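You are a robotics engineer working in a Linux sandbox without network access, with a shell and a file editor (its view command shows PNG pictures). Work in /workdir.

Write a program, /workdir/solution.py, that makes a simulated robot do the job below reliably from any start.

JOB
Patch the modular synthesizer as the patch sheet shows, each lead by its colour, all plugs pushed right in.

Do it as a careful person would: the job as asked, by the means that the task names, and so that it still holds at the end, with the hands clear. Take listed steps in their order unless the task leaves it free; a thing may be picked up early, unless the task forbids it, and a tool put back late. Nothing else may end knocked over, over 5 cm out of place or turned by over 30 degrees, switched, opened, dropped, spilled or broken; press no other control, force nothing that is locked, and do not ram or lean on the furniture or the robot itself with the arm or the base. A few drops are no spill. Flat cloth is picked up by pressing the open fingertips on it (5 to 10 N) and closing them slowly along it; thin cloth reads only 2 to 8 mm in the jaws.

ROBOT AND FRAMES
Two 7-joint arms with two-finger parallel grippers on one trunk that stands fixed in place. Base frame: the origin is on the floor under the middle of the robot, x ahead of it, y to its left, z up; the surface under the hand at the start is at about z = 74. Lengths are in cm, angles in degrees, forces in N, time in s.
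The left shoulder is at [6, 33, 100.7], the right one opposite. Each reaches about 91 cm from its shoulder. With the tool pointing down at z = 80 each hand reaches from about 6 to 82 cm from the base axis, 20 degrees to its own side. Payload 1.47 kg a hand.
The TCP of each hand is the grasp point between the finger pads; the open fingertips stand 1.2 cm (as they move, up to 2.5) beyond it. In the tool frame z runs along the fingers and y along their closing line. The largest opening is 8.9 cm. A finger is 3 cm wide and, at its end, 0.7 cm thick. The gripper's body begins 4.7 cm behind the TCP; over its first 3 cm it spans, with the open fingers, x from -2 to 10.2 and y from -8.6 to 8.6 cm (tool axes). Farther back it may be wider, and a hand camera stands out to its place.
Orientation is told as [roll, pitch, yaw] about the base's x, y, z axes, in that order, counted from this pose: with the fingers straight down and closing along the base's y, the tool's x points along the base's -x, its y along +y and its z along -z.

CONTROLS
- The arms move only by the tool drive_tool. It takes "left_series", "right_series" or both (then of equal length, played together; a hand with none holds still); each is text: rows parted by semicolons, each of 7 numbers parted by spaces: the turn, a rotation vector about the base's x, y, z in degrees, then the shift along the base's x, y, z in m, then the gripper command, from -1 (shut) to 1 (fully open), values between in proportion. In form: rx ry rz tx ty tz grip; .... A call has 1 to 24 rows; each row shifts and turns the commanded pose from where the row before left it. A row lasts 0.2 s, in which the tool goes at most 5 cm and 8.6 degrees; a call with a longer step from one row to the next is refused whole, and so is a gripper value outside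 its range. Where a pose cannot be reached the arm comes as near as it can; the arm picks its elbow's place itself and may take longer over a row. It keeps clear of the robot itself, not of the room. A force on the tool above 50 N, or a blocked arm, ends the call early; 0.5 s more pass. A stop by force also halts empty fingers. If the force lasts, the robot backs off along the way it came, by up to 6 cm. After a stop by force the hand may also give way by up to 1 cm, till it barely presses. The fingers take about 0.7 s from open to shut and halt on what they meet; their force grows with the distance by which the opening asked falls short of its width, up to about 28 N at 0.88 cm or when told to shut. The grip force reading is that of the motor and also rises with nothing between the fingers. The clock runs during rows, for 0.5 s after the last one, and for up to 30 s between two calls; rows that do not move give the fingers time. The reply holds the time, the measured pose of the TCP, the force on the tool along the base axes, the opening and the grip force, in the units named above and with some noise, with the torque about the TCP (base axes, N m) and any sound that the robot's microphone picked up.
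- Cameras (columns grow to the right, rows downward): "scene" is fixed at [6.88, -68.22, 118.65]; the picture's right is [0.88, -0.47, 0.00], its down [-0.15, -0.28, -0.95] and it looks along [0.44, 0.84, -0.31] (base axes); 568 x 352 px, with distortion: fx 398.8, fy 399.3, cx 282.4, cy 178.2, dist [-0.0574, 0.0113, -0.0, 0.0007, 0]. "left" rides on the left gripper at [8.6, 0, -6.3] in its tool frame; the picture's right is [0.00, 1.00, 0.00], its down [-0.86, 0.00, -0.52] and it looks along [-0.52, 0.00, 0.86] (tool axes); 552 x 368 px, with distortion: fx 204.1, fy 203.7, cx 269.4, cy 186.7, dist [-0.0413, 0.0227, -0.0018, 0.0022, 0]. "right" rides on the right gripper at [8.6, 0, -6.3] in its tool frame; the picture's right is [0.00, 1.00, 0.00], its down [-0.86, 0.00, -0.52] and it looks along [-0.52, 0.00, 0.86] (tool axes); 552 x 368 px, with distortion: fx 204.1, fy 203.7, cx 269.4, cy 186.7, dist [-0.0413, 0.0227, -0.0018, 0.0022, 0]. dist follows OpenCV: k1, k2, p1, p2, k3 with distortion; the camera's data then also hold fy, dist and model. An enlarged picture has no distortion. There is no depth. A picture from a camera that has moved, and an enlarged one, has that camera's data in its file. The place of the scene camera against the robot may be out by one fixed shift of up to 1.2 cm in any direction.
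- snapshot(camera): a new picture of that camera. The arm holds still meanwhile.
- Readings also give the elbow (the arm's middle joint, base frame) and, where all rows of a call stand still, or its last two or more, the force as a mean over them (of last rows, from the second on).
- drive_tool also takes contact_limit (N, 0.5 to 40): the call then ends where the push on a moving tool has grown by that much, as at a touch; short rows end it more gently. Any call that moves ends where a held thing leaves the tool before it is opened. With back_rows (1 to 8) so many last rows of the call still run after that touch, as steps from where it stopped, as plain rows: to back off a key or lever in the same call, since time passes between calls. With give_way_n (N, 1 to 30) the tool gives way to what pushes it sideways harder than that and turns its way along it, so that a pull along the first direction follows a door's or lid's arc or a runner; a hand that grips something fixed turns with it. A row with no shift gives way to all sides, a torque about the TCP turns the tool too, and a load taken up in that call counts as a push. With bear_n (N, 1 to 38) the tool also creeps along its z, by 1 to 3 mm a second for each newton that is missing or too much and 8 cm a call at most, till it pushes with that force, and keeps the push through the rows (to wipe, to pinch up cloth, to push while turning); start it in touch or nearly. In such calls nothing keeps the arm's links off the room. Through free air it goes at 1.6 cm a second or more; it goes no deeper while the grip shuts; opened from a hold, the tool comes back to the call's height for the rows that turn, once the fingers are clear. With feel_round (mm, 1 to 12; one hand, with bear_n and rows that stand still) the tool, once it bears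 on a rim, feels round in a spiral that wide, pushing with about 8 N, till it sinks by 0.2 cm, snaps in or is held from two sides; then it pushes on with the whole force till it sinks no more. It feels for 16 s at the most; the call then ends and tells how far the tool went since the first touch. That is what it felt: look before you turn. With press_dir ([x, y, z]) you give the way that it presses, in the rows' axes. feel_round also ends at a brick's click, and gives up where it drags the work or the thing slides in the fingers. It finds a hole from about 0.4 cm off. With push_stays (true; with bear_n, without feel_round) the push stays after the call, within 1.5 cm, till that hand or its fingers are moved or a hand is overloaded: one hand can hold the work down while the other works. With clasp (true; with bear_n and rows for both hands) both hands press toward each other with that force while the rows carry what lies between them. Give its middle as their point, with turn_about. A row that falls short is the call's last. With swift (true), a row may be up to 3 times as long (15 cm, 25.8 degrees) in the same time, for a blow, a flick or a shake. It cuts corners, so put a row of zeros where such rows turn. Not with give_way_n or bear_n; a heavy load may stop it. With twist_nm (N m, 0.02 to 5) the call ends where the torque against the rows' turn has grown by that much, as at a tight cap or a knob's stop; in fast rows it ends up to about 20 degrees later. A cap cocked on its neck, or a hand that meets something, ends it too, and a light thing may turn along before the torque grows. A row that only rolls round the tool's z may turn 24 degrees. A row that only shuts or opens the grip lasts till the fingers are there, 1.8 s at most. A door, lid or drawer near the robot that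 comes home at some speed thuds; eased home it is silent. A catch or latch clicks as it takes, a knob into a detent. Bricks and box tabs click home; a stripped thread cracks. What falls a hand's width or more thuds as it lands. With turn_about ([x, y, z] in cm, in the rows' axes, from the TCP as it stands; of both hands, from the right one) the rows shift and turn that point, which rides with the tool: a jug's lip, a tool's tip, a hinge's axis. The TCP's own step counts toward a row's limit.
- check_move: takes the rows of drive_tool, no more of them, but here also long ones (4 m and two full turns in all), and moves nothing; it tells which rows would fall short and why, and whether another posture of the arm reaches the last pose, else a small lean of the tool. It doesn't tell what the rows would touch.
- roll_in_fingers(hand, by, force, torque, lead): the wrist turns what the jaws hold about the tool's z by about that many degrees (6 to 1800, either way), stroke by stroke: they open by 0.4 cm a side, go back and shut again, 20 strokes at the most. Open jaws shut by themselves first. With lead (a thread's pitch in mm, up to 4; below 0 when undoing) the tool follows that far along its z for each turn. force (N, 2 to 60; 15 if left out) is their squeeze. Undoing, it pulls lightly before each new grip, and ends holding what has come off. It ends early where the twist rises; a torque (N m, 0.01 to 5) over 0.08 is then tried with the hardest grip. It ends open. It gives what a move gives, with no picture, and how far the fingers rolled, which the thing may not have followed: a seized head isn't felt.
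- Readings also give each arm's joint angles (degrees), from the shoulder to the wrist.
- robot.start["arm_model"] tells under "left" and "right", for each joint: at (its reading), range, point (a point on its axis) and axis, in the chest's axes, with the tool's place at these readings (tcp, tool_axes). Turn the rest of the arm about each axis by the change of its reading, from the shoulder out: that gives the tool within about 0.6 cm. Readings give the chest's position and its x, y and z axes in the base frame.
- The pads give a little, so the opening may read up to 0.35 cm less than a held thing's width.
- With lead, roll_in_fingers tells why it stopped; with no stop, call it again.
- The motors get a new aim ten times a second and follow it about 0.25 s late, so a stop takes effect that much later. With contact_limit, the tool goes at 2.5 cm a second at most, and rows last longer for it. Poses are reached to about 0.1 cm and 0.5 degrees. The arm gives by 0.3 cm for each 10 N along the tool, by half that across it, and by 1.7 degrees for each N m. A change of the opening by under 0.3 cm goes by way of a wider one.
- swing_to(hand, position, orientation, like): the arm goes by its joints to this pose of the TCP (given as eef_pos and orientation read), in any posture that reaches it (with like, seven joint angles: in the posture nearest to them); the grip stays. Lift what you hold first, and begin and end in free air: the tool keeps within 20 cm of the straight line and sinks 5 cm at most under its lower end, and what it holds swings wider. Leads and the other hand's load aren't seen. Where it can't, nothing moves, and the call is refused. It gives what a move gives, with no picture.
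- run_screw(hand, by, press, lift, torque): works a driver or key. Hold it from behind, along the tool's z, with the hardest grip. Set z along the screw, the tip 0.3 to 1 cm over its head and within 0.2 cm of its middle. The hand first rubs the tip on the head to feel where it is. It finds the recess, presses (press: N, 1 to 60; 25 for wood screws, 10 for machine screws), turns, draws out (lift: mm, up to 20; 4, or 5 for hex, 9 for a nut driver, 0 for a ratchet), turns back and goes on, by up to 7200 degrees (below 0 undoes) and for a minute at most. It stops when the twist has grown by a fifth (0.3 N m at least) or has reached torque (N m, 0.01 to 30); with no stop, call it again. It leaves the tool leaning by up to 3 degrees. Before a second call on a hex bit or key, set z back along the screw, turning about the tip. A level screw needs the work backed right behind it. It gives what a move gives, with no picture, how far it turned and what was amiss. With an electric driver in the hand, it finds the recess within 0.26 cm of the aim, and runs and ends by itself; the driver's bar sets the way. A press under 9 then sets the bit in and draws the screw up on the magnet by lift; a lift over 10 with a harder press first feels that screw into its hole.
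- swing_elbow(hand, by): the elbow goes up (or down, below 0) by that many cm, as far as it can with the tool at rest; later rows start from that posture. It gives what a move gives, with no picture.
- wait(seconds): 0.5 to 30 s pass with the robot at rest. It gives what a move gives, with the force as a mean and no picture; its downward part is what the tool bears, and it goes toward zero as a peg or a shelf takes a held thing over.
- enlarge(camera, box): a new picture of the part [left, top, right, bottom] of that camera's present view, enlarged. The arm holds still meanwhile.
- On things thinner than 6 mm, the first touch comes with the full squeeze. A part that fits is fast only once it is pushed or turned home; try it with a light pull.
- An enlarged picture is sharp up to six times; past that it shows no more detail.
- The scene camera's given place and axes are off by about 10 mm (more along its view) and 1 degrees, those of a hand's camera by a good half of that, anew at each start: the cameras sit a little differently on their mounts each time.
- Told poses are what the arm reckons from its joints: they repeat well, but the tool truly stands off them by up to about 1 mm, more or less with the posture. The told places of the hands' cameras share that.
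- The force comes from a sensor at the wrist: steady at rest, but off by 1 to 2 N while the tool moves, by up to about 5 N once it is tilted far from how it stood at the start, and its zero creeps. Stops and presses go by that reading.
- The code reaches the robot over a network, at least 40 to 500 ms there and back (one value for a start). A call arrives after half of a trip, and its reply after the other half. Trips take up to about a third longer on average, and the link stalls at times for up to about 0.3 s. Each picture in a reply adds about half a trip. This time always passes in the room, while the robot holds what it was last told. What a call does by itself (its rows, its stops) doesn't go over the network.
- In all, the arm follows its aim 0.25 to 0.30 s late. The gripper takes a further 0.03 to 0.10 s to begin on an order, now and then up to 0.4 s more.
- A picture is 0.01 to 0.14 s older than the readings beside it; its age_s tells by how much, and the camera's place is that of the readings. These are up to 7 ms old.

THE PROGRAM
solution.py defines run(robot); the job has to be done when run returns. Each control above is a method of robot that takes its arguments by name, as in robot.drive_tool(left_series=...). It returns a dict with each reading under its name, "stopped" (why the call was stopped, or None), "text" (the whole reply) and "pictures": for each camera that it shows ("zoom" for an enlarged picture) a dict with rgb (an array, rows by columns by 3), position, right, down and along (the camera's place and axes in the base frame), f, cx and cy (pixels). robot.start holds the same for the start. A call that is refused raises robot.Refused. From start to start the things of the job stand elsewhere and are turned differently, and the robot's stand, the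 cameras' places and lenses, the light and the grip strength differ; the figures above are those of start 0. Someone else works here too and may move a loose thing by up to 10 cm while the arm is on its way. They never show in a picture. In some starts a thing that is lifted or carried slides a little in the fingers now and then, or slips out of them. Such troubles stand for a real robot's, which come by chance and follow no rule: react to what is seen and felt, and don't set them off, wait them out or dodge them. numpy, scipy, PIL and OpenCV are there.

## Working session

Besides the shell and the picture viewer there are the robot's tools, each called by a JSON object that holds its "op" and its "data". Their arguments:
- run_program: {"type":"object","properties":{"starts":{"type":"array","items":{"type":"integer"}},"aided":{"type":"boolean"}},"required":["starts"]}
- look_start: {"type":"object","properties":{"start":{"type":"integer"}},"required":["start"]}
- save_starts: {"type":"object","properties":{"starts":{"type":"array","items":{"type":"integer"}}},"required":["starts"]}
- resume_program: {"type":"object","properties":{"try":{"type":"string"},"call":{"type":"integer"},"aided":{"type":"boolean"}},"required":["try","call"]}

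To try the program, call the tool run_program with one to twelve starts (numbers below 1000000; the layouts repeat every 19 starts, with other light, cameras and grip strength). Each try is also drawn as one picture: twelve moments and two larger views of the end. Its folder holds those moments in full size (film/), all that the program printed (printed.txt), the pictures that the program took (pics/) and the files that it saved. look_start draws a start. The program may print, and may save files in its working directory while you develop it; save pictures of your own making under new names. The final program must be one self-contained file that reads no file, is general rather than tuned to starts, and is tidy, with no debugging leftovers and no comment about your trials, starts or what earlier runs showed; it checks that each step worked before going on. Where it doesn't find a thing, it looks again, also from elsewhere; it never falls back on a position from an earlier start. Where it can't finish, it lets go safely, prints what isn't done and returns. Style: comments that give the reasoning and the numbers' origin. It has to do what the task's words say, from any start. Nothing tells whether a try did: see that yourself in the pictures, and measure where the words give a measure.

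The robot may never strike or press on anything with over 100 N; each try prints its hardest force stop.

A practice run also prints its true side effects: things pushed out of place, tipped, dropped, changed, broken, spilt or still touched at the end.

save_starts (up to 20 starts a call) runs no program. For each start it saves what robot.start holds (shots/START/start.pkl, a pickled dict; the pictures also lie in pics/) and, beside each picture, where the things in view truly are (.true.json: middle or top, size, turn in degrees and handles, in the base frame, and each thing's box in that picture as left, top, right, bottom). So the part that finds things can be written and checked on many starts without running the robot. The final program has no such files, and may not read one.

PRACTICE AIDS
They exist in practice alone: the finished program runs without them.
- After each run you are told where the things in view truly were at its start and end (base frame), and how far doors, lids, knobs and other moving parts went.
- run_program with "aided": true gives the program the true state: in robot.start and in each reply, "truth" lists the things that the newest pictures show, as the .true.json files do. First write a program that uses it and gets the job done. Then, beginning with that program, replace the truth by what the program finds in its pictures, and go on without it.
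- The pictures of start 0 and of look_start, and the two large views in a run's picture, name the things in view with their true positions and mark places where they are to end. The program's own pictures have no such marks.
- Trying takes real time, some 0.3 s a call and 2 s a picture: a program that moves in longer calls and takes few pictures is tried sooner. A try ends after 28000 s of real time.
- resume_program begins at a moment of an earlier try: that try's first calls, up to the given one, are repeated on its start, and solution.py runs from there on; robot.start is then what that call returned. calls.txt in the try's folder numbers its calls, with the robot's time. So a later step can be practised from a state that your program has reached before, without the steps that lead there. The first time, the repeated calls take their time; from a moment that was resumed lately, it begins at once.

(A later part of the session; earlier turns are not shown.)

```bash
cd /workdir && sed -n 521,1060p solution.py
```

```text
                cv2.circle(image, pixel, 2, 0, -1)
        return self.grid[flat | agreed & (np.fmax.reduce(self.sample(images, 0.7)) > 0.3)]

    def loose_plugs(self, colour):
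        images = [tint(view.rgb, colour) for view in self.views]
        thick = np.fmin.reduce(self.sample(images, 2.4))        # a cable is 2.4 pixels wide, and fades
        s, u, n = np.moveaxis(self.room.panel.local(self.grid), -1, 0)
        likely = (thick > 0.4) & ((np.abs(s) > CASE_HALF) | (n > 7) | (u < -2.5))     # not at the jacks

        def showing(point):
            return zip(*[pair for pair in zip(self.views, images) if self.room.shows(pair[0], point)])

        return plugs_at(self.grid[likely], thick[likely], showing, [-20, 0, 20, 45, 70])

    def trace(self, colour, plug):
        """Points of a lead, one a cm from the tip of this plug on, as far as 14 cm."""
        line, way = [plug.tip - d * plug.axis for d in range(6)], -plug.axis
        while len(line) < 15:
            offsets = self.cells[colour] - line[-1]
            distances = np.linalg.norm(offsets, axis=1)
            ahead = (distances > 0.9) & (distances < 2.2) & (offsets @ way > 0.75 * distances)
            if ahead.sum() < 3:
                break
            way = unit(offsets[ahead].mean(0))
            line.append(line[-1] + way)
        return np.array(line)

    def besides(self, colour):
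        return np.concatenate([self.cells[c] for c in COLOURS if c != colour])

    def others(self, colour, line):
        """The cells of all leads but for the traced piece. Cells are smeared along the sight."""
        offsets = self.cells[colour][:, None] - np.r_[line, (line[1:] + line[:-1]) / 2]
        offsets -= 0.6 * (offsets @ self.sight)[..., None] * self.sight
        rest = self.cells[colour][np.linalg.norm(offsets, axis=-1).min(1) > 1.05]
        return np.r_[rest, self.besides(colour)]


def crowding(cells, grasp):
    """How many cells lie in the way of the open fingers as they come down to a grasp."""
    x, y, z = ((cells - grasp[0]) @ grasp[1]).T
    return np.count_nonzero((np.abs(x) < 1.9) & (np.abs(y) < 1.6) & (z < HEEL[2]))


def stick_out(view, colour, panel, jack):
    """How far a plug stands out from its home in a jack, or None if it is not in it."""
    rows = np.array([(n, s) for n in np.arange(-0.3, PIN, 0.04) for s in np.linspace(-0.1, 0.1, 5)])
    scores = outline_scores(view, cv2.GaussianBlur(tint(view.rgb, colour), (0, 0), 1.0),
                            panel.at(JACKS[jack] + rows[:, 1], 0, MIDDLE - PIN + rows[:, 0]),
                            np.tile(-panel.normal, (len(rows), 1)), 0.12)
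    return rows[scores.argmax(), 0] if scores.max() > 0.35 else None


def plug_frame(yaw, dip):
    """Axes of a plug as columns: forward, to its left, up."""
    return np.stack([direction(yaw, dip), direction(yaw + 90), direction(yaw, dip - 90)], -1)


def arcs(*rows):
    """Mirrored points on rings round a plug: (distance behind the tip, radius, angle from its top)."""
    return np.array([(d, r, sign * a) for d, r, angles in rows for a in angles for sign in (-1, 1)], float)


# What the hand's camera sees of a held plug's silhouette, from behind and between the pads.
REAR_ARCS = arcs((TAIL, TAIL_R, (95, 110, 125, 135)), (4.9, 0.32, (100,)), (4.6, 0.38, (120,)),
                 (SHOULDER, BODY_R, (110, 120, 130)))
FRONT_ARC = arcs((PIN, 0.5, (5, 15, 25, 35, 45)))


def fit_held(view, colour, plug, along=0.3):
    """A plug between the pads, where it was expected as `plug`, give or take `along` lengthwise.
    Its rear shows its colour; its front lies in the hand's shadow and needs a light ground."""
    rgb = cv2.GaussianBlur(view.rgb.astype(np.float32), (0, 0), 1.2)
    darkest = {"yellow": 2, "red": 1}.get(colour, 0)        # the channel that this colour lacks
    rear, front = tint(rgb, colour) * np.sqrt(rgb.max(2)), -np.log(rgb[..., darkest] + 10)
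    rear /= np.percentile(rear, 99.5) + 1e-6
    for other in set(COLOURS) - {colour}:       # another lead is ground too, however dark
        front -= 2 * tint(rgb, other)
    spread = np.array([along, 0.15, 0.3, 1.0, 6.0])       # forward, left, up, yaw, dip

    def placed(rows):
        return (plug.middle + rows[:, :3] @ plug_frame(plug.yaw, plug.dip).T,
                plug.yaw + rows[:, 3], plug.dip + rows[:, 4])

    def contrast(image, points, rows, margin):
        middles, yaw, dip = placed(rows)
        behind, radius, angle = points[:, 0], points[:, 1], np.radians(points[:, 2])
        inner, outer = (view.resample(image, middles[:, None] + np.c_[
            MIDDLE - behind, r * np.sin(angle), r * np.cos(angle)] @ plug_frame(yaw, dip).transpose(0, 2, 1))
            for r in (radius - margin, radius + margin))
        return np.minimum(inner - outer, 0.8).mean(1)

    def score(rows, margin):
        return (contrast(rear, REAR_ARCS, rows, margin) + contrast(front, FRONT_ARC, rows, margin)
                - 0.02 * ((rows / spread) ** 2).sum(1))

    row, _ = climb(lambda rows: score(rows, 0.14), np.zeros(5), spread)
    row, _ = climb(lambda rows: score(rows, 0.05), row, spread / 3)
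    seen = min(contrast(image, points, row[None], 0.08)[0] for image, points in ((rear, REAR_ARCS), (front, FRONT_ARC)))
    return Plug(*(value[0] for value in placed(row[None])), seen)


# ---------------------------------------------------------------------------- arms

# Corners of the hand with nearly shut fingers, in its tool frame: fingertips, linkage,
# body, the box on its back, and the camera.
HAND_CORNERS = np.array([(x, side * y, z) for side in (-1, 1) for x, y, z in (
    (1.5, 1.9, 2.5), (-1.5, 1.9, 2.5), (1.5, 2.6, -0.5), (-1.5, 2.6, -0.5), (1.9, 5.9, -4.0),
    (-1.9, 5.9, -4.0), (-2.6, 4.0, -4.7), (-3.75, 5.2, -7.7), (3.75, 5.2, -7.7), (-6.3, 3.0, -8.7),
    (-6.3, 3.0, -13.2), (10.2, 2.5, -4.7), (10.2, 2.5, -9.0))])
HAND_HULLS = [ConvexHull(HAND_CORNERS[(HAND_CORNERS[:, 2] >= back) & (HAND_CORNERS[:, 2] <= front)]).equations
              for back, front in ((-0.5, 2.5), (-4.0, -0.5), (-13.2, -4.0))]    # fingers, linkage, the rest
# Balls that cover the arm's links, from pictures of it: a joint's pivot, and how far to go
# from there along which joints' axes. The elbow's housing stands 13 cm out to one side.
LINKS = ((1, {1: 8.5}), (1, {1: 8, 2: 13}), (1, {2: 20}), (3, {}), (3, {3: -7.5}), (5, {3: -7, 4: -23}),
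         (5, {4: -22}), (5, {4: -11, 5: -2}), (5, {5: -4}), (5, {}), (6, {6: -11}))
LINK_RADIUS = 5.5
FAR_BALLS, NEAR_BALLS = [0, 1, 2, 3, 11, 12, 13, 14], [4, 5]      # hand and forearm can meet the shoulder
MAST, MAST_RADIUS = np.array([-8.0, 0.0]), 3.5      # the robot's own, as pictured, and 1 cm that the arms leave it
ELBOW_PLAY = 2.0        # the controller places the elbow itself, a few degrees off the model
ELBOW_RANGE = (35.0, 169.0)       # from nearly stretched to so folded that the arm shuns itself
FASTEST_JOINT = 26.0    # degrees for one step of a path
ROLL_STOP = 173.0       # the last joint's stop is at 175
WRIST_ROLLS = np.isin(range(7), (4, 6))
POSTURE_LIMITS = np.array([150, 80, 115, 180, ROLL_STOP, 180, ROLL_STOP])     # elbow up
PARKED = np.array([-12, -45, 12, 122, 9, 102, -120.0])    # drawn in, the elbow clear of the wall
AMPLE = 3.0             # a margin of so many cm needs no improving; 2 degrees count as 1 cm


class Room:
    """What the arms must keep off: the table, the synthesizer with the plugs that are
    in it (`seated`, colours by jack), the sheet, the left wall and the robot's mast."""

    def __init__(self, panel, wall):
        self.panel, self.wall, self.seated = panel, wall, {}

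    def faces(self, points):
        """How far the points are outside each face of the case."""
        s, _, n = np.moveaxis(self.panel.local(points), -1, 0)
        return np.stack([s - CASE_HALF, -s - CASE_HALF, n - 0.3, self.panel.out(points) - CASE_FRONT,
                         points[..., 2] - CASE_TOP], -1)

    def shows(self, view, points):
        """Whether a hand's camera sees the points, past its own fingers and past the case."""
        x, y, depth = np.moveaxis((points - view.eye) @ view.axes.T, -1, 0)
        fingers = (y > 0.08 * depth) & (np.abs(x) < np.maximum(0.25 * depth, 1.25 * y))
        here, there = self.faces(points), self.faces(view.eye)
        crossing = here / (here - there + 1e-9)
        enters = np.where(here > 0, np.where(there > 0, 2, crossing), 0).max(-1)
        leaves = np.where(there > 0, crossing, 1).min(-1)
        return view.inside(view.project(points)) & ~fingers & (enters >= leaves)

    def clearance(self, points):
        s, u, n = np.moveaxis(self.panel.local(points), -1, 0)
        z, case = points[..., 2], self.faces(points).max(-1)
        knobs = np.max([np.abs(s) - CASE_HALF, n - KNOB_HEIGHT, np.abs(u - KNOB_U) - KNOB_RADIUS], 0)
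        # The sheet's riser stands square to the table behind the case, up to 8 cm to either side.
        front = self.panel.over_table(np.sign(self.panel.yaw) * CASE_HALF, -CASE_BACK)[0] - 3
        front = front + np.tan(np.radians(SHEET_TILT)) * np.maximum(z - CASE_TOP, 0)
        sheet = np.maximum(np.abs(points[..., 1] - self.panel.origin[1]) - 31, front - points[..., 0])
        mast = np.linalg.norm(points[..., :2] - MAST, axis=-1) - MAST_RADIUS
        return np.min([case, knobs, sheet, mast, self.wall - points[..., 1]], 0)

    def hand_clearance(self, poses):
        """The least gap of the hand along a path; only its fingertips may reach the table."""
        positions, axes = (np.array(part) for part in zip(*in_steps(poses)))
        corners = positions[:, None] + HAND_CORNERS @ axes.transpose(0, 2, 1)
        heights = corners[..., 2] - TABLE + 0.8 * (HAND_CORNERS[:, 2] > 0)
        # The case's slanted edges and the plugs could poke in between the hand's corners.
        spikes = [self.panel.at(s * CASE_HALF, np.arange(-4.5, 11, 1.5), 0.3) for s in (-1, 1)]
        spikes += [self.panel.at(JACKS[jack], 0, np.arange(1.0, TAIL - PIN, 0.9)) for jack in self.seated]
        local = (np.concatenate(spikes) - positions[:, None]) @ axes
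        local = local[(np.abs(local[..., 1]) > 0.1) | (local[..., 2] < -1)]    # but for a plug to be gripped
        poke = min((local @ hull[:, :3].T + hull[:, 3]).max(-1).min() for hull in HAND_HULLS) - TAIL_R
        return min(self.clearance(corners).min(), heights.min(), poke)


def in_steps(poses, length=3.0, angle=8.0):
    """The straight path through the poses (position, axes), cut into short steps."""
    steps = [poses[0]]
    for (a, a_axes), (b, b_axes) in zip(poses, poses[1:]):
        rotation = turn_between(a_axes, b_axes)
        count = int(max(np.linalg.norm(b - a) / length, np.linalg.norm(rotation) / angle)) + 1
        steps += [(a + (b - a) * k / count, turn(rotation * k / count) @ a_axes) for k in range(1, count + 1)]
    return steps


class Kinematics:
    """An arm's model, for many postures at once. The last joint works close to its stop when
    the camera trails the fingers, and at the stop the controller swings the elbow out by
    itself. So each task starts from a posture that is known to carry through all of it."""

    def __init__(self, start, side):
        model = {key: np.array(value, float) for key, value in start["arm_model"][side].items()}
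        chest, axes = np.array(start["chest position"]), np.array(start["chest axes"])
        pivots, hinges = chest + model["point"] @ axes, unit(model["axis"]) @ axes
        self.at, (self.low, self.high) = model["at"], model["range"].T
        self.shoulder, self.sense = pivots[0], np.sign(hinges[0, 2])
        self.tool, self.lines, self.twists = np.eye(4), np.zeros((7, 4, 2)), np.zeros((7, 4, 4))
        self.tool[:3] = np.c_[(model["tool_axes"] @ axes).T, chest + model["tcp"] @ axes]
        self.lines[:, :3], self.lines[:, 3, 0] = np.stack([pivots, hinges], -1), 1
        self.twists[:, :3, :3] = np.cross(np.eye(3), hinges[:, None])
        self.twists[:, :3, 3] = np.cross(pivots, hinges)

    def chain(self, joints):
        """The tool's position and axes, and a point and the axis of each joint."""
        angles = np.radians(joints - self.at)[..., None, None]
        frames = np.eye(4) + np.sin(angles) * self.twists + (1 - np.cos(angles)) * (self.twists @ self.twists)
        for k in range(1, 7):
            frames[:, k] = frames[:, k - 1] @ frames[:, k]
        tool, lines = frames[:, 6] @ self.tool, frames @ self.lines
        return tool[:, :3, 3], tool[:, :3, :3], lines[..., :3, 0], lines[..., :3, 1]

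    def pose(self, joints):
        position, axes = self.chain(joints[None])[:2]
        return position[0], axes[0]

    def approach(self, joints, pose, rounds, stop=np.inf):
        """Reach a pose by the least turning of the joints, as the controller does; where the
        last joint is at `stop`, the others make up for it. Returns the joints and the miss."""
        def turning(jacobian):
            normal = jacobian.transpose(0, 2, 1) @ jacobian + 0.3 * np.eye(6)
            return np.degrees(jacobian @ np.linalg.solve(normal, error[..., None]))[..., 0]

        for _ in range(rounds):
            position, axes, pivots, hinges = self.chain(joints)
            error = np.c_[pose[0] - position,       # a radian counts as much as 30 cm
                          30 * Rotation.from_matrix(pose[1] @ axes.transpose(0, 2, 1)).as_rotvec()]
            jacobian = np.concatenate([np.cross(hinges, position[:, None] - pivots), 30 * hinges], 2)
            step = turning(jacobian)
            stopped = (np.abs(joints + step) > np.maximum(stop, np.abs(joints))) & WRIST_ROLLS
            if stopped.any():
                jacobian[stopped] = 0
                step = turning(jacobian)
            joints = joints + step / np.maximum(np.abs(step).max(1, keepdims=True) / 20, 1)
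        return joints, np.linalg.norm(error, axis=1)

    def postures(self, pose):
        """Distinct postures for a pose, with the elbow on either side and the wrist bent either way."""
        azimuth = heading(pose[0] - self.shoulder) * self.sense
        seeds = np.array([[azimuth + swivel, lift, -0.8 * swivel, 110, *wrist, 0]
                          for swivel in range(-90, 91, 15) for lift in (-35, 25)
                          for wrist in ((-50, 60), (50, 60), (-130, -60), (130, -60))], float)
        for rounds in (6, 14):
            seeds[:, 6] = 0         # any roll will do: it is wrapped into its range afterwards
            x, y, _ = (pose[1][:, 0] @ self.chain(seeds)[1]).T
            seeds[:, 6] = -self.sense * np.degrees(np.arctan2(y, x))
            seeds, miss = self.approach(seeds, pose, rounds)
        found = wrapped(seeds[miss < 0.1])
        found = found[(np.abs(found) < POSTURE_LIMITS).all(1)]
        return found[np.unique(np.round(found / 15), axis=0, return_index=True)[1]]

    def links(self, joints):
        """Centres of balls of LINK_RADIUS that cover the arm; the first four are the hand."""
        position, axes, pivots, hinges = self.chain(joints)
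        balls = [position + axes @ point for point in ([0, 0, -2], [0, 0, -8], [6, 0, -7], [0, 0, -15])]
        balls += [pivots[:, pivot] + self.sense * sum(cm * hinges[:, k] for k, cm in offsets.items())
                  for pivot, offsets in LINKS]
        return np.stack(balls, 1)

    def margins(self, joints, room, other, with_hand=False):
        """How far each posture is from a joint's stop, itself, the room and the other arm's balls."""
        angles = np.c_[np.minimum(joints - self.low, self.high - joints)[:, ~WRIST_ROLLS],
                       joints[:, 3] - ELBOW_RANGE[0], ELBOW_RANGE[1] - joints[:, 3]]
        balls = self.links(joints)
        apart = cdist(balls.reshape(-1, 3), other).reshape(len(joints), -1).min(1) - 2 * LINK_RADIUS - 3
        folded = np.linalg.norm(balls[:, FAR_BALLS, None] - balls[:, None, NEAR_BALLS], axis=-1).min((1, 2))
        balls = balls[:, 0 if with_hand else 4:]
        # 7 cm over the table, the links pass over whatever else lies on it.
        gaps = np.minimum(room.clearance(balls) - ELBOW_PLAY, balls[..., 2] - TABLE - 7).min(1) - LINK_RADIUS
        return np.minimum(np.min([angles.min(1) / 2, gaps, apart, folded - 2 * LINK_RADIUS - 1], 0), AMPLE)

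    def follow(self, joints, poses, room, other, hopeless=-2.0):
        """The least margin of each posture while the tool runs through the poses, or till it is hopeless."""
        least, alive = np.full(len(joints), AMPLE), np.arange(len(joints))
        for pose in in_steps(poses):
            if len(alive):
                moved, miss = self.approach(joints, pose, 3, ROLL_STOP)
                # Near a singular posture a small step takes a large turn of some joint.
                haste = np.minimum((FASTEST_JOINT - np.abs(moved - joints).max(1)) / 2, 1 + np.abs(moved[:, 5]) / 8)
                margin = np.where(miss < 0.5, np.minimum(self.margins(moved, room, other), haste), -99)
                least[alive] = np.minimum(least[alive], margin)
                joints, alive = moved[margin > hopeless], alive[margin > hopeless]
        return least

    def plan(self, poses, room, other):
        """Postures in which to begin the poses, and the margin of each."""
        found = self.postures(poses[0])
        return found, self.follow(found, poses, room, other)

    def swing_way(self, start, end, room, other):
        """Postures to swing through by the joints, straight or by a detour; None if no way is
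        clear. Where an end is tight, the way need only be no tighter."""
        def clear(a, b):
            steps = a + (b - a) * np.linspace(0, 1, 14)[:, None, None]
            margins = self.margins(steps.reshape(-1, 7), room, other, with_hand=True).reshape(14, -1)
            return margins.min(0) > np.min([margins[0], margins[-1], np.ones(margins.shape[1])], 0) - 0.15

        if clear(start[None], end[None])[0]:
            return [end]
        random = np.random.default_rng(0)
        vias = start + (end - start) * random.random((500, 7)) + random.normal(0, 20, (500, 7))
        vias[::2, :4] = PARKED[:4] + random.normal(0, 20, (250, 4))
        vias = vias[(np.abs(vias) < POSTURE_LIMITS).all(1)]
        vias = vias[self.margins(vias, room, other, with_hand=True) > 1.5]
        vias = vias[np.argsort(np.linalg.norm(vias - start, axis=1) + np.linalg.norm(vias - end, axis=1))]
        if not len(vias):
            return None
        first, last = (clear(a[None], vias) for a in (start, end))
        if (first & last).any():
            return [vias[first & last][0], end]
        for via in vias[first][:12] if last.any() else ():
            onward = clear(via[None], vias[last])
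            if onward.any():
                return [via, vias[last][onward][0], end]
        return None


class Trouble(Exception):
    """A step did not work. The job lets go, looks again and tries anew."""


class DeadEnd(Trouble):
    """Trying anew would change nothing; the lead is left till the next round."""


class Hand:
    """One arm's readings and motions."""

    def __init__(self, robot, side, readings):
        self.robot, self.side, self.readings = robot, side, readings
        self.outward = 1 if side == "left" else -1
        self.model = Kinematics(robot.start, side)
        self.mount, self.calibrated, self.grip, self.snapped = np.zeros(6), False, 1.0, False
        self.first_picture, self.first_pose = robot.start["pictures"][side], self.pose

    def reading(self, name):
        return np.array(self.readings[f"{self.side}_{name}"], float)

    @property
    def pose(self):
        orientation = Rotation.from_euler("xyz", self.reading("orientation"), degrees=True)
        return self.reading("eef_pos"), orientation.as_matrix() @ FINGERS_DOWN

    @property
    def joints(self):
        return self.reading("joint angles")

    @property
    def holds_something(self):
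        return self.grip < -0.9 and self.reading("opening") > CABLE_R

    @property
    def holds_plug(self):
        """The shut fingers read a plug's body, not its neck, a cable or two things."""
        return self.grip < -0.9 and 0.9 < self.reading("opening") < 1.25

    def call(self, control, **arguments):
        try:
            reply = getattr(self.robot, control)(**arguments)
        except self.robot.Refused as refusal:
            raise Trouble(f"{control} was refused: {refusal}") from refusal
        self.readings.update(reply)
        self.snapped |= any("heard" in line and "snap" in line for line in reply["text"].splitlines())
        return reply

    def drive(self, rows, **options):
        """Run rows of (turn, shift in cm). Returns whether a touch ended them."""
        for first in range(0, len(rows), 24):
            series = ";".join(" ".join(f"{v:.6f}" for v in (*rotation, *(shift / 100), self.grip))
                              for rotation, shift in rows[first:first + 24])
            stopped = self.call("drive_tool", **{f"{self.side}_series": series}, **options).get("stopped")
            if stopped and "contact_limit" in options and "as was asked" in stopped:
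                return True
            if stopped:
                raise Trouble(stopped)
        return False

    def move(self, *poses, step=4.0, insist=True, **options):
        """Go through the poses in straight lines, `step` cm a row; without `insist`, as far as the arm can."""
        steps = in_steps([self.pose, *poses], step, min(2.5 * step, 7.0) + 0.5)
        touched = self.drive([(turn_between(a[1], b[1]), b[0] - a[0]) for a, b in zip(steps, steps[1:])],
                             **options)
        if insist and not touched and np.linalg.norm(self.pose[0] - poses[-1][0]) > 1.5:
            raise Trouble("the arm fell short")
        return touched

    def shift(self, by, **options):
        position, axes = self.pose
        return self.move((position + by, axes), **options)

    def open_to(self, opening):
        self.grip = 2 * opening / FULL_OPENING - 1
        self.drive([(np.zeros(3), np.zeros(3))])

    def swing(self, joints, pose=None):
        """Go straight by the joints. In parts of 60 degrees the tool strays by less than
        swing_to allows, so the arm takes the way that was checked."""
        count = int(np.abs(joints - self.joints)[:6].max() / 60) + 1
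        for k, like in enumerate(np.linspace(self.joints, joints, count + 1)[1:], 1):
            position, axes = pose if pose and k == count else self.model.pose(like)
            orientation = Rotation.from_matrix(axes @ FINGERS_DOWN).as_euler("xyz", degrees=True)
            reply = self.call("swing_to", hand=self.side, position=position.tolist(),
                              orientation=orientation.tolist(), like=like.tolist())
            if reply.get("stopped"):
                raise Trouble(reply["stopped"])

    def look(self, point=None, zoom=1.0):
        """A view from this hand's camera, enlarged about the point if one is given."""
        if point is None:
            return View(self.call("snapshot", camera=self.side)["pictures"][self.side], self.mount)
        # Where the point would have been in the first picture, had it ridden with the hand.
        (position, axes), (first_position, first_axes) = self.pose, self.first_pose
        point = first_position + first_axes @ axes.T @ (point - position)
        box = zoom_box(View(self.first_picture, self.mount), point, zoom)
        return View(self.call("enlarge", camera=self.side, box=box)["pictures"]["zoom"], self.mount)


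def zoom_box(view, point, zoom):
    size = np.array(view.rgb.shape[1::-1], float)
    half = size / zoom / 2
    middle = np.clip(view.project(point), half, size - half)
    return np.r_[middle - half, middle + half].round().astype(int).tolist()


# ---------------------------------------------------------------------------- holds and routes

# The plug is pinched near the fingertips' rear corner with the hand leaning back by the
# panel's tilt. So the hand stands upright at the jack, clear of the knobs, and the camera
# sights along the plug. With the corner this far behind the tip, the pads cover the end of
# the plug's body and their front corner stays just short of the panel.
HEEL_BEHIND_TIP = 4.25
READY_OPENING = 2.3         # 0.6 to spare on each side of a plug
LOOSE_OPENING = 1.9         # lets go of a plug, and still fits between its neighbours
WIDE_OPENING = 6.0          # a plug that its cable turns across the jaws still falls out
HOVER = 9.0                 # the close look at a plug is taken from over the cables
SIGHTING = (4.0, 3.5)       # (u, n) of the tip: the ground behind the plug's front is bare panel
LIGHT_JACKS = (0, 4, 5, 9, 10)      # those of the light modules, without a dark label
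SAFE_Z = CASE_TOP + 8.0     # a swing may sink by 5, and the fingertips reach 2.5 lower
# Heights to carry a plug at. The first clears a seated plug's cable, which arches 8.5 high,
# and the other plug trails flat. At the second, the loop of a lead whose other end is in
# passes over loose leads. At the third, a whole lead (37 long) hangs clear of everything.
LOW, LOOP_CLEAR, LEAD_CLEAR = 9.5, 15.0, 40.0
LANE = 9.0                  # how far in front of the jacks a plug is carried along


class Hold:
    """How the hand sits on a plug: its pose in the frame at the plug's tip."""

    def __init__(self, position, axes):
        self.position, self.axes = position, axes

    @staticmethod
    def planned(lean=TILT, turned_round=False, heel=HEEL_BEHIND_TIP):
        """Turned round, the camera is in front. That keeps the wrist far from its stop,
        but the camera would hit the panel before the plug is in."""
        axes = attitude(0, lean)
        position = np.array([-heel, 0, -BODY_R]) - axes @ HEEL
        return Hold(position, axes * [-1, -1, 1] if turned_round else axes)

    @staticmethod
    def measured(plug, pose):
        frame = plug_frame(plug.yaw, plug.dip)
        return Hold(frame.T @ (pose[0] - plug.tip), frame.T @ pose[1])

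    def pose(self, tip, yaw, dip=0.0):
        """The tool's pose that puts the plug there."""
        frame = plug_frame(yaw, dip)
        return tip + frame @ self.position, frame @ self.axes

    def plug(self, pose):
        """Where the plug is when the tool has that pose."""
        frame = pose[1] @ self.axes.T
        axis = frame[:, 0]
        return Plug(pose[0] - frame @ self.position - MIDDLE * axis, heading(axis),
                    -np.degrees(np.arcsin(axis[2])))


def raised(pose):
    return np.r_[pose[0][:2], max(pose[0][2], SAFE_Z)], pose[1]


def backed(pose, by):
    return pose[0] - by * pose[1][:, 2], pose[1]


def viewpoint(point, distance, yaw, lean, off_axis=18.0):
    """A pose whose camera has the point well clear of the fingers, which begin 39 degrees
    off the tool's axis."""
    axes = attitude(yaw, lean)
    sight = axes @ [-np.sin(np.radians(off_axis)), 0, np.cos(np.radians(off_axis))]
    return point - distance * sight - axes @ CAMERA, axes


def way_down(hold, plug):
    grasp = hold.pose(plug.tip, plug.yaw, plug.dip)
    return [backed(grasp, HOVER), grasp]


def pick_route(room, hold, plug):
    """A look from the roomier side, a look from straight over the grasp, and the grasp."""
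    (position, axes), grasp = way_down(hold, plug)
    sides = [(position + 6.5 * direction(plug.yaw + side) + 3 * UP, axes) for side in (-90, 90)]
    aside = max(sides, key=lambda pose: min(room.hand_clearance([pose]), 3.0)
                - 0.01 * np.linalg.norm(pose[0] - room.panel.over_table(0, 14)))
    return [aside, (position, axes), grasp]


def carry_route(panel, hold, plug, height, s, yaw, dip):
    """Up and back, into the lane that clears the case, and along it to `s`."""
    lifted = plug.tip - 3 * direction(plug.yaw)
    start, out = panel.local(np.r_[lifted[:2], JACK_Z])[0], panel.out(lifted)
    return [hold.pose(panel.over_table(start, out, max(7.0, plug.tip[2] - TABLE)), plug.yaw, plug.dip),
            hold.pose(panel.over_table(start, max(out, LANE), height), plug.yaw, (plug.dip + dip) / 2),
            hold.pose(panel.over_table(s, LANE, height), yaw, dip)]


def lay_route(panel, hold, plug, spot, whole):
    """Take a plug to a spot. It comes down backward, so that it trails flat even if it dangles.
    With the `whole` lead lifted, the other plug is first trailed out in the same way beside it."""
    stops = [(2, 0, 5, 0), (0, 0, 0.6, 0)]          # ahead of the spot, to its left, height, dip
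    route = carry_route(panel, hold, plug, LOW, panel.local(spot.tip)[0], spot.yaw, 0.0)
    if whole:
        stops = [(7, 8, LEAD_CLEAR, -20), (7, 8, 30, -20), (-6, 4, 12, 0)] + stops
        tip = hold.plug(route[1]).tip
        route[2] = hold.pose(np.r_[tip[:2], TABLE + LEAD_CLEAR], spot.yaw, -20)
    frame = plug_frame(spot.yaw, 0.0)
    return route + [hold.pose(spot.tip + frame @ stop[:3], spot.yaw, stop[3]) for stop in stops]


def at_jack(panel, hold, jack, u, n, aside=0.0):
    """The pose with the plug square to the panel and its tip `u` over a jack, `n` in front of it."""
    return hold.pose(panel.at(JACKS[jack] + aside, u, n), panel.yaw, TILT)


# ---------------------------------------------------------------------------- the job

# Going in, a jack's spring resists with up to 9 N and then snaps into the pin's groove.
# From about 17 N on, the plug slides in the fingers.
RIM_PUSH, HOME_PUSH = 7.0, 14.0
```

```bash
cd /workdir && sed -n 1061,1400p solution.py
```

```text
SNAG = 5.0              # a free lead pulls with less; 8 N would draw a plug out of its jack
AIMS = ((0, 0), (0, 0), (0, 0.25), (0, -0.25), (0.25, 0), (-0.25, 0))    # a jack takes a pin 0.15 off
HOME = 0.25             # a plug seen to stick out by less is right in; the measure is good to 0.1
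TRIANGLE = ((-14, 0), (8, 10), (8, -10))      # three views, by lean and cm aside, fix a lead in space
CROWDED = 4             # cells in the fingers' way; fewer are stray ones, a cable has dozens
ROUNDS, SETBACKS = 3, 7                       # rounds of the job, and setbacks with one lead in each


class Job:
    def __init__(self, robot):
        self.robot, self.readings = robot, dict(robot.start)
        self.hands = [Hand(robot, side, self.readings) for side in ("left", "right")]
        self.room = self.active = None      # the active hand is the one that isn't parked
        self.patch, self.last_seen, self.gaps = {}, {}, {}
        self.way_back = []                  # while a plug is held: back to where it lay
        self.setbacks = Counter()           # by hand, since the last plug went in
        self.tried = np.zeros((0, 3))       # where leads were gripped since then
        self.re_lays = 0                    # and how often one was laid elsewhere
        self.spots = []                     # all places where a plug has been laid

    @property
    def panel(self):
        return self.room.panel

    @property
    def seated(self):
        return self.room.seated

    # ---- getting about

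    def other_arm(self, hand):
        """The balls of the other arm, as it is or as it will be once it has made room."""
        other = self.hands[hand is self.hands[0]]
        return other.model.links((PARKED if other is self.active else other.joints)[None])[0]

    def margin(self, hand, route):
        """How comfortably a hand could run through a route, from its best posture."""
        if self.room.hand_clearance(route) < 0.2:
            return -99.0
        return hand.model.plan([raised(route[0])] + route, self.room, self.other_arm(hand))[1].max(initial=-99.0)

    def gaps_now(self, hand, route):
        """From the posture that it has: the arm's margin, and the hand's clearance."""
        margin = hand.model.follow(hand.joints[None], [hand.pose] + route, self.room, self.other_arm(hand), -20.0)
        return np.r_[margin, self.room.hand_clearance(route)]

    def margin_now(self, hand, route):
        margin, clearance = self.gaps_now(hand, route)
        return margin if clearance >= 0 else -99.0

    def way_up(self, hand, pose):
        """The pose at a safe height over this one. To keep off its stops and the wall, the arm
        may have to draw in or aside as it rises, or to stop lower."""
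        rise, enough = max(SAFE_Z - pose[0][2], 0), np.minimum(self.gaps_now(hand, [pose]) - 0.5, 0.2)
        inward, along = unit((hand.model.shoulder - pose[0]) * [1, 1, 0]), direction(self.panel.yaw + 90)
        ends = ((pose[0] + share * rise * (UP + back * inward + aside * along), pose[1])
                for share in (1.0, 0.7, 0.4) for aside in (0, -0.5, 0.5, -1, 1) for back in (0, 0.3, 0.6, 0.9))
        return next((end for end in ends if (self.gaps_now(hand, [pose, end]) > enough).all()), pose)

    def swing(self, hand, joints, pose=None):
        """Swing the empty hand to a posture, if there is a clear way."""
        way = hand.model.swing_way(hand.joints, joints, self.room, self.other_arm(hand))
        for via in way or ():
            hand.swing(via, pose if via is way[-1] else None)
        return way is not None

    def travel(self, hand, route):
        """Bring the empty hand to the route's first pose, in a posture that lasts through it."""
        if self.active not in (None, hand):
            self.park(self.active)
        self.active, over = hand, [self.way_up(hand, hand.pose), raised(route[0])]
        postures, margins = hand.model.plan(over[1:] + route, self.room, self.other_arm(hand))
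        direct = self.margin_now(hand, over + route)
        if (direct > max(margins.max(initial=0) - 0.7, 0) and (np.abs(hand.joints) < POSTURE_LIMITS + 3).all()
                and self.room.hand_clearance(over) > 2):
            return hand.move(*over, route[0])
        hand.move(over[0], insist=False)
        # Of equally clear postures, the one that leaves the joints nearest to their middles.
        merits = margins - np.abs(postures - PARKED)[:, :6].sum(1) / 150
        for k in np.argsort(-merits)[:8]:
            if margins[k] > 0 and self.swing(hand, postures[k], over[1]):
                return hand.move(route[0])
        raise Trouble("no posture of the arm is clear")

    def park(self, hand):
        self.active = hand
        hand.move(self.way_up(hand, hand.pose), insist=False)
        if not self.swing(hand, PARKED):
            raise Trouble(f"the {hand.side} arm finds no clear way back")
        self.active = None

    def go_over(self, point, stops):
        """Bring a calibrated camera 30 cm from a point, to the first of the stops (lean, cm
        aside) and ready for the others. Returns the hand and the stops' poses."""
        costs = {h: 12 * (self.setbacks[h] - (h is self.active)) - h.outward * point[1] for h in self.hands}
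        for hand in sorted(costs, key=costs.get):
            azimuth = heading(point - hand.model.shoulder)
            for inward in (0, 8):
                for yaw in (self.panel.yaw, azimuth + 25 * hand.outward, azimuth - 25 * hand.outward):
                    poses = [viewpoint(point + (aside - inward * hand.outward) * direction(yaw + 90), 30.0, yaw, lean)
                             for lean, aside in stops]
                    if self.margin(hand, poses) > 1:
                        self.calibrate(hand)
                        self.travel(hand, poses)
                        return hand, poses
        return None, []

    # ---- finding things

    def look_round(self):
        """The panel, the wall and the leads, roughly, from where the hands are."""
        for lean in (0, 15, -15):
            for hand in self.hands if lean else ():
                hand.move((hand.pose[0] + 3 * UP, attitude(0, lean)))
            views = [hand.look() for hand in self.hands]
            found = [board for board in map(locate_panel, views) if board is not None]
            if found:
                break
        else:
            raise Trouble("the synthesizer is not in view")
        panel = Board(np.r_[np.mean([b.origin[:2] for b in found], 0), JACK_Z],
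                      np.mean([b.yaw for b in found]), TILT)
        # An unseen wall is taken to be as near as the left arm leaves room for.
        self.room = Room(panel, (find_wall(views[0], panel) or 48.0) - 1.0)
        self.wall_picture = views[0].picture
        for colour in COLOURS:
            plugs = [plug for view in views for plug in glimpse_plugs(view, colour, self.room)]
            if plugs:
                self.last_seen[colour] = max(plugs, key=lambda plug: plug.score).middle

    def sheet_views(self):
        """The sheet in the fixed camera, then in a hand's from over the case."""
        middle = self.panel.over_table(0, -26, SHEET_Z - 5 - TABLE)
        box = zoom_box(View(self.robot.start["pictures"]["scene"]), middle, 2.3)
        yield View(self.hands[0].call("enlarge", camera="scene", box=box)["pictures"]["zoom"])
        for hand in self.hands:
            for lean in (35, 20):
                pose = viewpoint(middle, 48.0, self.panel.yaw, lean)
                if self.margin(hand, [pose]) > 1:
                    self.travel(hand, [pose])
                    yield hand.look(middle, 1.3)

    def read_patch(self):
        for view in self.sheet_views():
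            score, sheet = search_sheet(view, self.panel)
            patch = read_sheet(view, sheet) if score > 0.55 else None
            if patch:
                return patch
        raise Trouble("the patch sheet is not legible")

    def calibrate(self, hand):
        """Find how the hand's camera really sits; it may be more than 1 cm off."""
        if hand.calibrated:
            return
        pictures = []
        for yaw, lean in ((0, 5), (45, 20), (10, 38), (-30, 20), (25, 0)):
            target = self.panel.at(-3 * hand.outward, 3.0)
            pose = viewpoint(target, 24.0, self.panel.yaw + yaw * hand.outward, lean)
            if len(pictures) < 4 and self.margin(hand, [pose]) > 0.5:
                self.travel(hand, [pose])
                pictures.append(hand.look(target, 1.7).picture)
        fitted = fit_mount(pictures, self.panel)
        if fitted is None:
            self.follow_panel()
            raise Trouble("the panel was not seen well enough")
        hand.mount, self.room.panel = fitted
        hand.calibrated = True
        if hand is self.hands[0]:
            wall = find_wall(View(self.wall_picture, hand.mount), self.panel)
            self.room.wall = wall or self.room.wall

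    def is_in_place(self, board):
        """Whether the panel, as just seen, is where it was. One view places it to about 0.4."""
        return board is not None and np.abs(mark_points(board) - mark_points(self.panel)).max() < 1.0

    def follow_panel(self):
        """Look at the whole synthesizer from high up, in case it has been moved."""
        for lean in (10, 25):
            pose = viewpoint(self.panel.origin, 40.0, self.panel.yaw, lean)
            for hand in sorted(self.hands, key=lambda hand: hand is not self.active):
                if self.margin(hand, [pose]) > 0.5:
                    self.travel(hand, [pose])
                    board = locate_panel(hand.look())
                    if board is not None:
                        if not self.is_in_place(board):
                            self.room.panel = Board(np.r_[board.origin[:2], JACK_Z], board.yaw, TILT)
                        return

    def survey(self, colour, wanted):
        """The loose plugs of a colour and the leads round them."""
        places = [self.panel.over_table(s, out) for out in (10, 22) for s in (-10, 10, -30, 30)]
        if colour in self.last_seen:
            known = self.last_seen[colour]
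            places = [known] + sorted(places, key=lambda place: np.linalg.norm(place - known))
        for place in places:
            for may_move_on in (True, False):
                hand, poses = self.go_over(place, TRIANGLE)
                views = [hand.look()] if hand else []
                plugs = [plug for view in views for plug in glimpse_plugs(view, colour, self.room)]
                if not (may_move_on and plugs and np.linalg.norm(plugs[0].middle - place) > 7):
                    break
                place = plugs[0].middle
            if hand and (plugs or place is places[0]):
                for pose in poses[1:]:
                    hand.move(pose)
                    views.append(hand.look())
                if not any(self.is_in_place(fit_panel(view, self.panel)) for view in views):
                    self.follow_panel()
                leads = Leads(views, place, self.room)
                plugs = leads.loose_plugs(colour)
                plugs = [plug for plug in plugs if plug.score > plugs[0].score - 0.15][:wanted]
                if plugs:
                    self.last_seen[colour] = np.mean([plug.middle for plug in plugs], 0)
                    return plugs, leads
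        raise DeadEnd(f"no loose {colour} plug is in view")

    # ---- taking a plug up and laying it down

    def sighting_jack(self, colour, jack):
        """The nearest jack in front of which a held plug stands out from its ground."""
        return min((j for j in LIGHT_JACKS if self.seated.get(j) != colour), key=lambda j: abs(j - jack))

    def seated_end(self, colour):
        """The jack that holds one plug of this lead, or None."""
        return next((jack for jack, seated in self.seated.items() if seated == colour), None)

    def jack_route(self, hold, colour, plug, jack):
        column, height = self.sighting_jack(colour, jack), LOW if self.seated_end(colour) is None else LOOP_CLEAR
        return (carry_route(self.panel, hold, plug, height, JACKS[column], self.panel.yaw, TILT)
                + [at_jack(self.panel, hold, column, *SIGHTING), at_jack(self.panel, hold, jack, 2.5, 2.5),
                   at_jack(self.panel, hold, jack, 0.0, 0.0)])

    def look_closely(self, hand, hold, colour, plug, jack):
        """Measure a plug from over its grasp, in a posture that lasts all the way to its jack."""
        for _ in range(2):
            route = pick_route(self.room, hold, plug)
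            self.travel(hand, route + self.jack_route(hold, colour, plug, jack))
            views = [hand.look(plug.middle, 3.0)]
            hand.move(route[1])
            views.append(hand.look(plug.middle, 3.5))
            plug = fit_plug(views, colour, plug)
            if plug.score < 0.35:
                raise Trouble(f"the {colour} plug is no longer there")
            if abs(plug.dip) < 4 and plug.middle[2] < TABLE + BODY_R + 0.2:
                plug = Plug(np.r_[plug.middle[:2], TABLE + BODY_R], plug.yaw, 0.0)
            route = pick_route(self.room, hold, plug)[1:] + self.jack_route(hold, colour, plug, jack)
            if self.margin_now(hand, route) > -0.5:
                return plug
        raise Trouble(f"the {colour} plug does not lie as it seemed")

    def close_on(self, hand, grasp, on_table):
        """Come down to a grasp from over it and shut the fingers. Returns whether they felt the table."""
        over = grasp[0] + 0.6 * UP, grasp[1]
        hand.move(backed(over, HOVER - 1), backed(over, 3.0))
        if hand.move(over, step=0.5, contact_limit=4.0):
            raise Trouble("the fingers came down on something")
        touched = hand.move((grasp[0] - 0.3 * on_table * UP, grasp[1]), step=0.12, contact_limit=2.0)
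        hand.open_to(0.0)
        return on_table and touched and hand.pose[0][2] < grasp[0][2] + 0.15      # higher, it is a cable

    def pick(self, hand, colour, plug, jack):
        """Take a plug for its jack and return how it is held."""
        self.calibrate(hand)
        hold = Hold.planned()
        self.tried = np.r_[self.tried, [hold.pose(plug.tip, plug.yaw, plug.dip)[0]]]
        plug = self.look_closely(hand, hold, colour, plug, jack)
        felt_table = self.close_on(hand, hold.pose(plug.tip, plug.yaw, plug.dip), plug.dip == 0)
        if not hand.holds_plug:
            raise Trouble(f"the fingers did not close on the {colour} plug alone")
        # The pads centre the plug; a flat one lies on the table that they have just felt.
        held = Hold.measured(plug, hand.pose)
        position = hold.position + (held.position - hold.position) * [1, 0, not felt_table]
        return Hold(position, turn([0, turn_between(hold.axes, held.axes)[1], 0]) @ hold.axes)

    def carry(self, hand, *poses, retrace=False):
        """Take a held lead through the poses; with `retrace`, a setback will come back this way."""
        for pose in poses:
            if retrace:
                self.way_back.insert(0, (hand.pose[0] + 0.6 * UP, hand.pose[1]))
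            if hand.move(pose, step=2.0, contact_limit=SNAG):
                raise Trouble("the lead is caught on something")

    def lay_down(self, hand, route):
        if not hand.move(*route, step=2.0, contact_limit=SNAG):
            hand.shift(-0.9 * UP, step=0.15, contact_limit=2.0)
        hand.open_to(LOOSE_OPENING)
        hand.shift(1.2 * UP, contact_limit=SNAG)
        self.let_go(hand, WIDE_OPENING)

    def lay_at(self, hand, colour, spot, route):
        self.last_seen[colour] = spot.middle
        self.spots.append(spot)
        self.carry(hand, *route[:-2], retrace=True)
        self.lay_down(hand, route[-2:])

    def let_go(self, hand, opening=LOOSE_OPENING):
        self.way_back = []
        hand.open_to(opening)
        self.withdraw(hand)

    def withdraw(self, hand):
        """Draw the open fingers up from among the leads. A cable can hook over the top of a
        pad: it then gets slack, and the finger goes from under it the way that it pulls."""
        for _ in range(5):
            before, clear = hand.reading("wrist_force"), backed(hand.pose, 4.0)
            if not hand.move(clear, self.way_up(hand, clear), step=2.0, contact_limit=SNAG):
                hand.grip = 2 * READY_OPENING / FULL_OPENING - 1
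                return
            pull, aside = hand.reading("wrist_force") - before, hand.pose[1][:, 1]
            hand.shift(-3 * UP, contact_limit=SNAG)
            hand.open_to(WIDE_OPENING)
            hand.shift(2 * np.sign(pull @ aside) * aside, contact_limit=SNAG)
        raise Trouble("a cable is caught on the fingers")

    def hand_for(self, colour, plug, jack, least):
        """The hand that can best take this plug to this jack, or None."""
        hold = Hold.planned()
        route = pick_route(self.room, hold, plug) + self.jack_route(hold, colour, plug, jack)
        merits = {hand: min(margin, 2.5) + 0.5 * (hand is self.active) - self.setbacks[hand]
                  for hand in self.hands if (margin := self.margin(hand, route)) > least}
        return max(merits, key=merits.get, default=None)

    def times_tried(self, grasp):
        return np.count_nonzero(np.linalg.norm(self.tried - grasp[0], axis=1) < 1.0)

    def free_spots(self, colour, plug, jack, others, whole):
        """Roomy places near by to lay a plug, from which a hand can take it to its jack."""
        end = self.seated_end(colour)
        places = [self.panel.over_table(s, out, BODY_R) for s in range(-33, 34, 3) for out in (9, 12, 15)]
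        if whole or end is None:
            spots = [Plug(place, self.panel.yaw + yaw, 0.0) for place in places for yaw in (-30, -10, 10, 30)]
        else:       # let go, the plug turns its tail to the bow that the seated end's cable makes
            bow = self.panel.over_table(JACKS[end], 15, BODY_R)
            spots = [Plug(place, heading(place - bow), 0.0) for place in places if 8 < np.linalg.norm(place - bow) < 16]
        others = others[::3] * [1, 1, 0]

        def merit(spot):
            ahead, left, _ = ((others - spot.middle) @ plug_frame(spot.yaw, 0.0)).T
            gaps = np.hypot(ahead - np.clip(ahead, -4, 2), left - np.clip(left, 0, 8 * whole))
            moved, *from_earlier = (np.linalg.norm(spot.middle - old.middle) for old in [plug] + self.spots)
```

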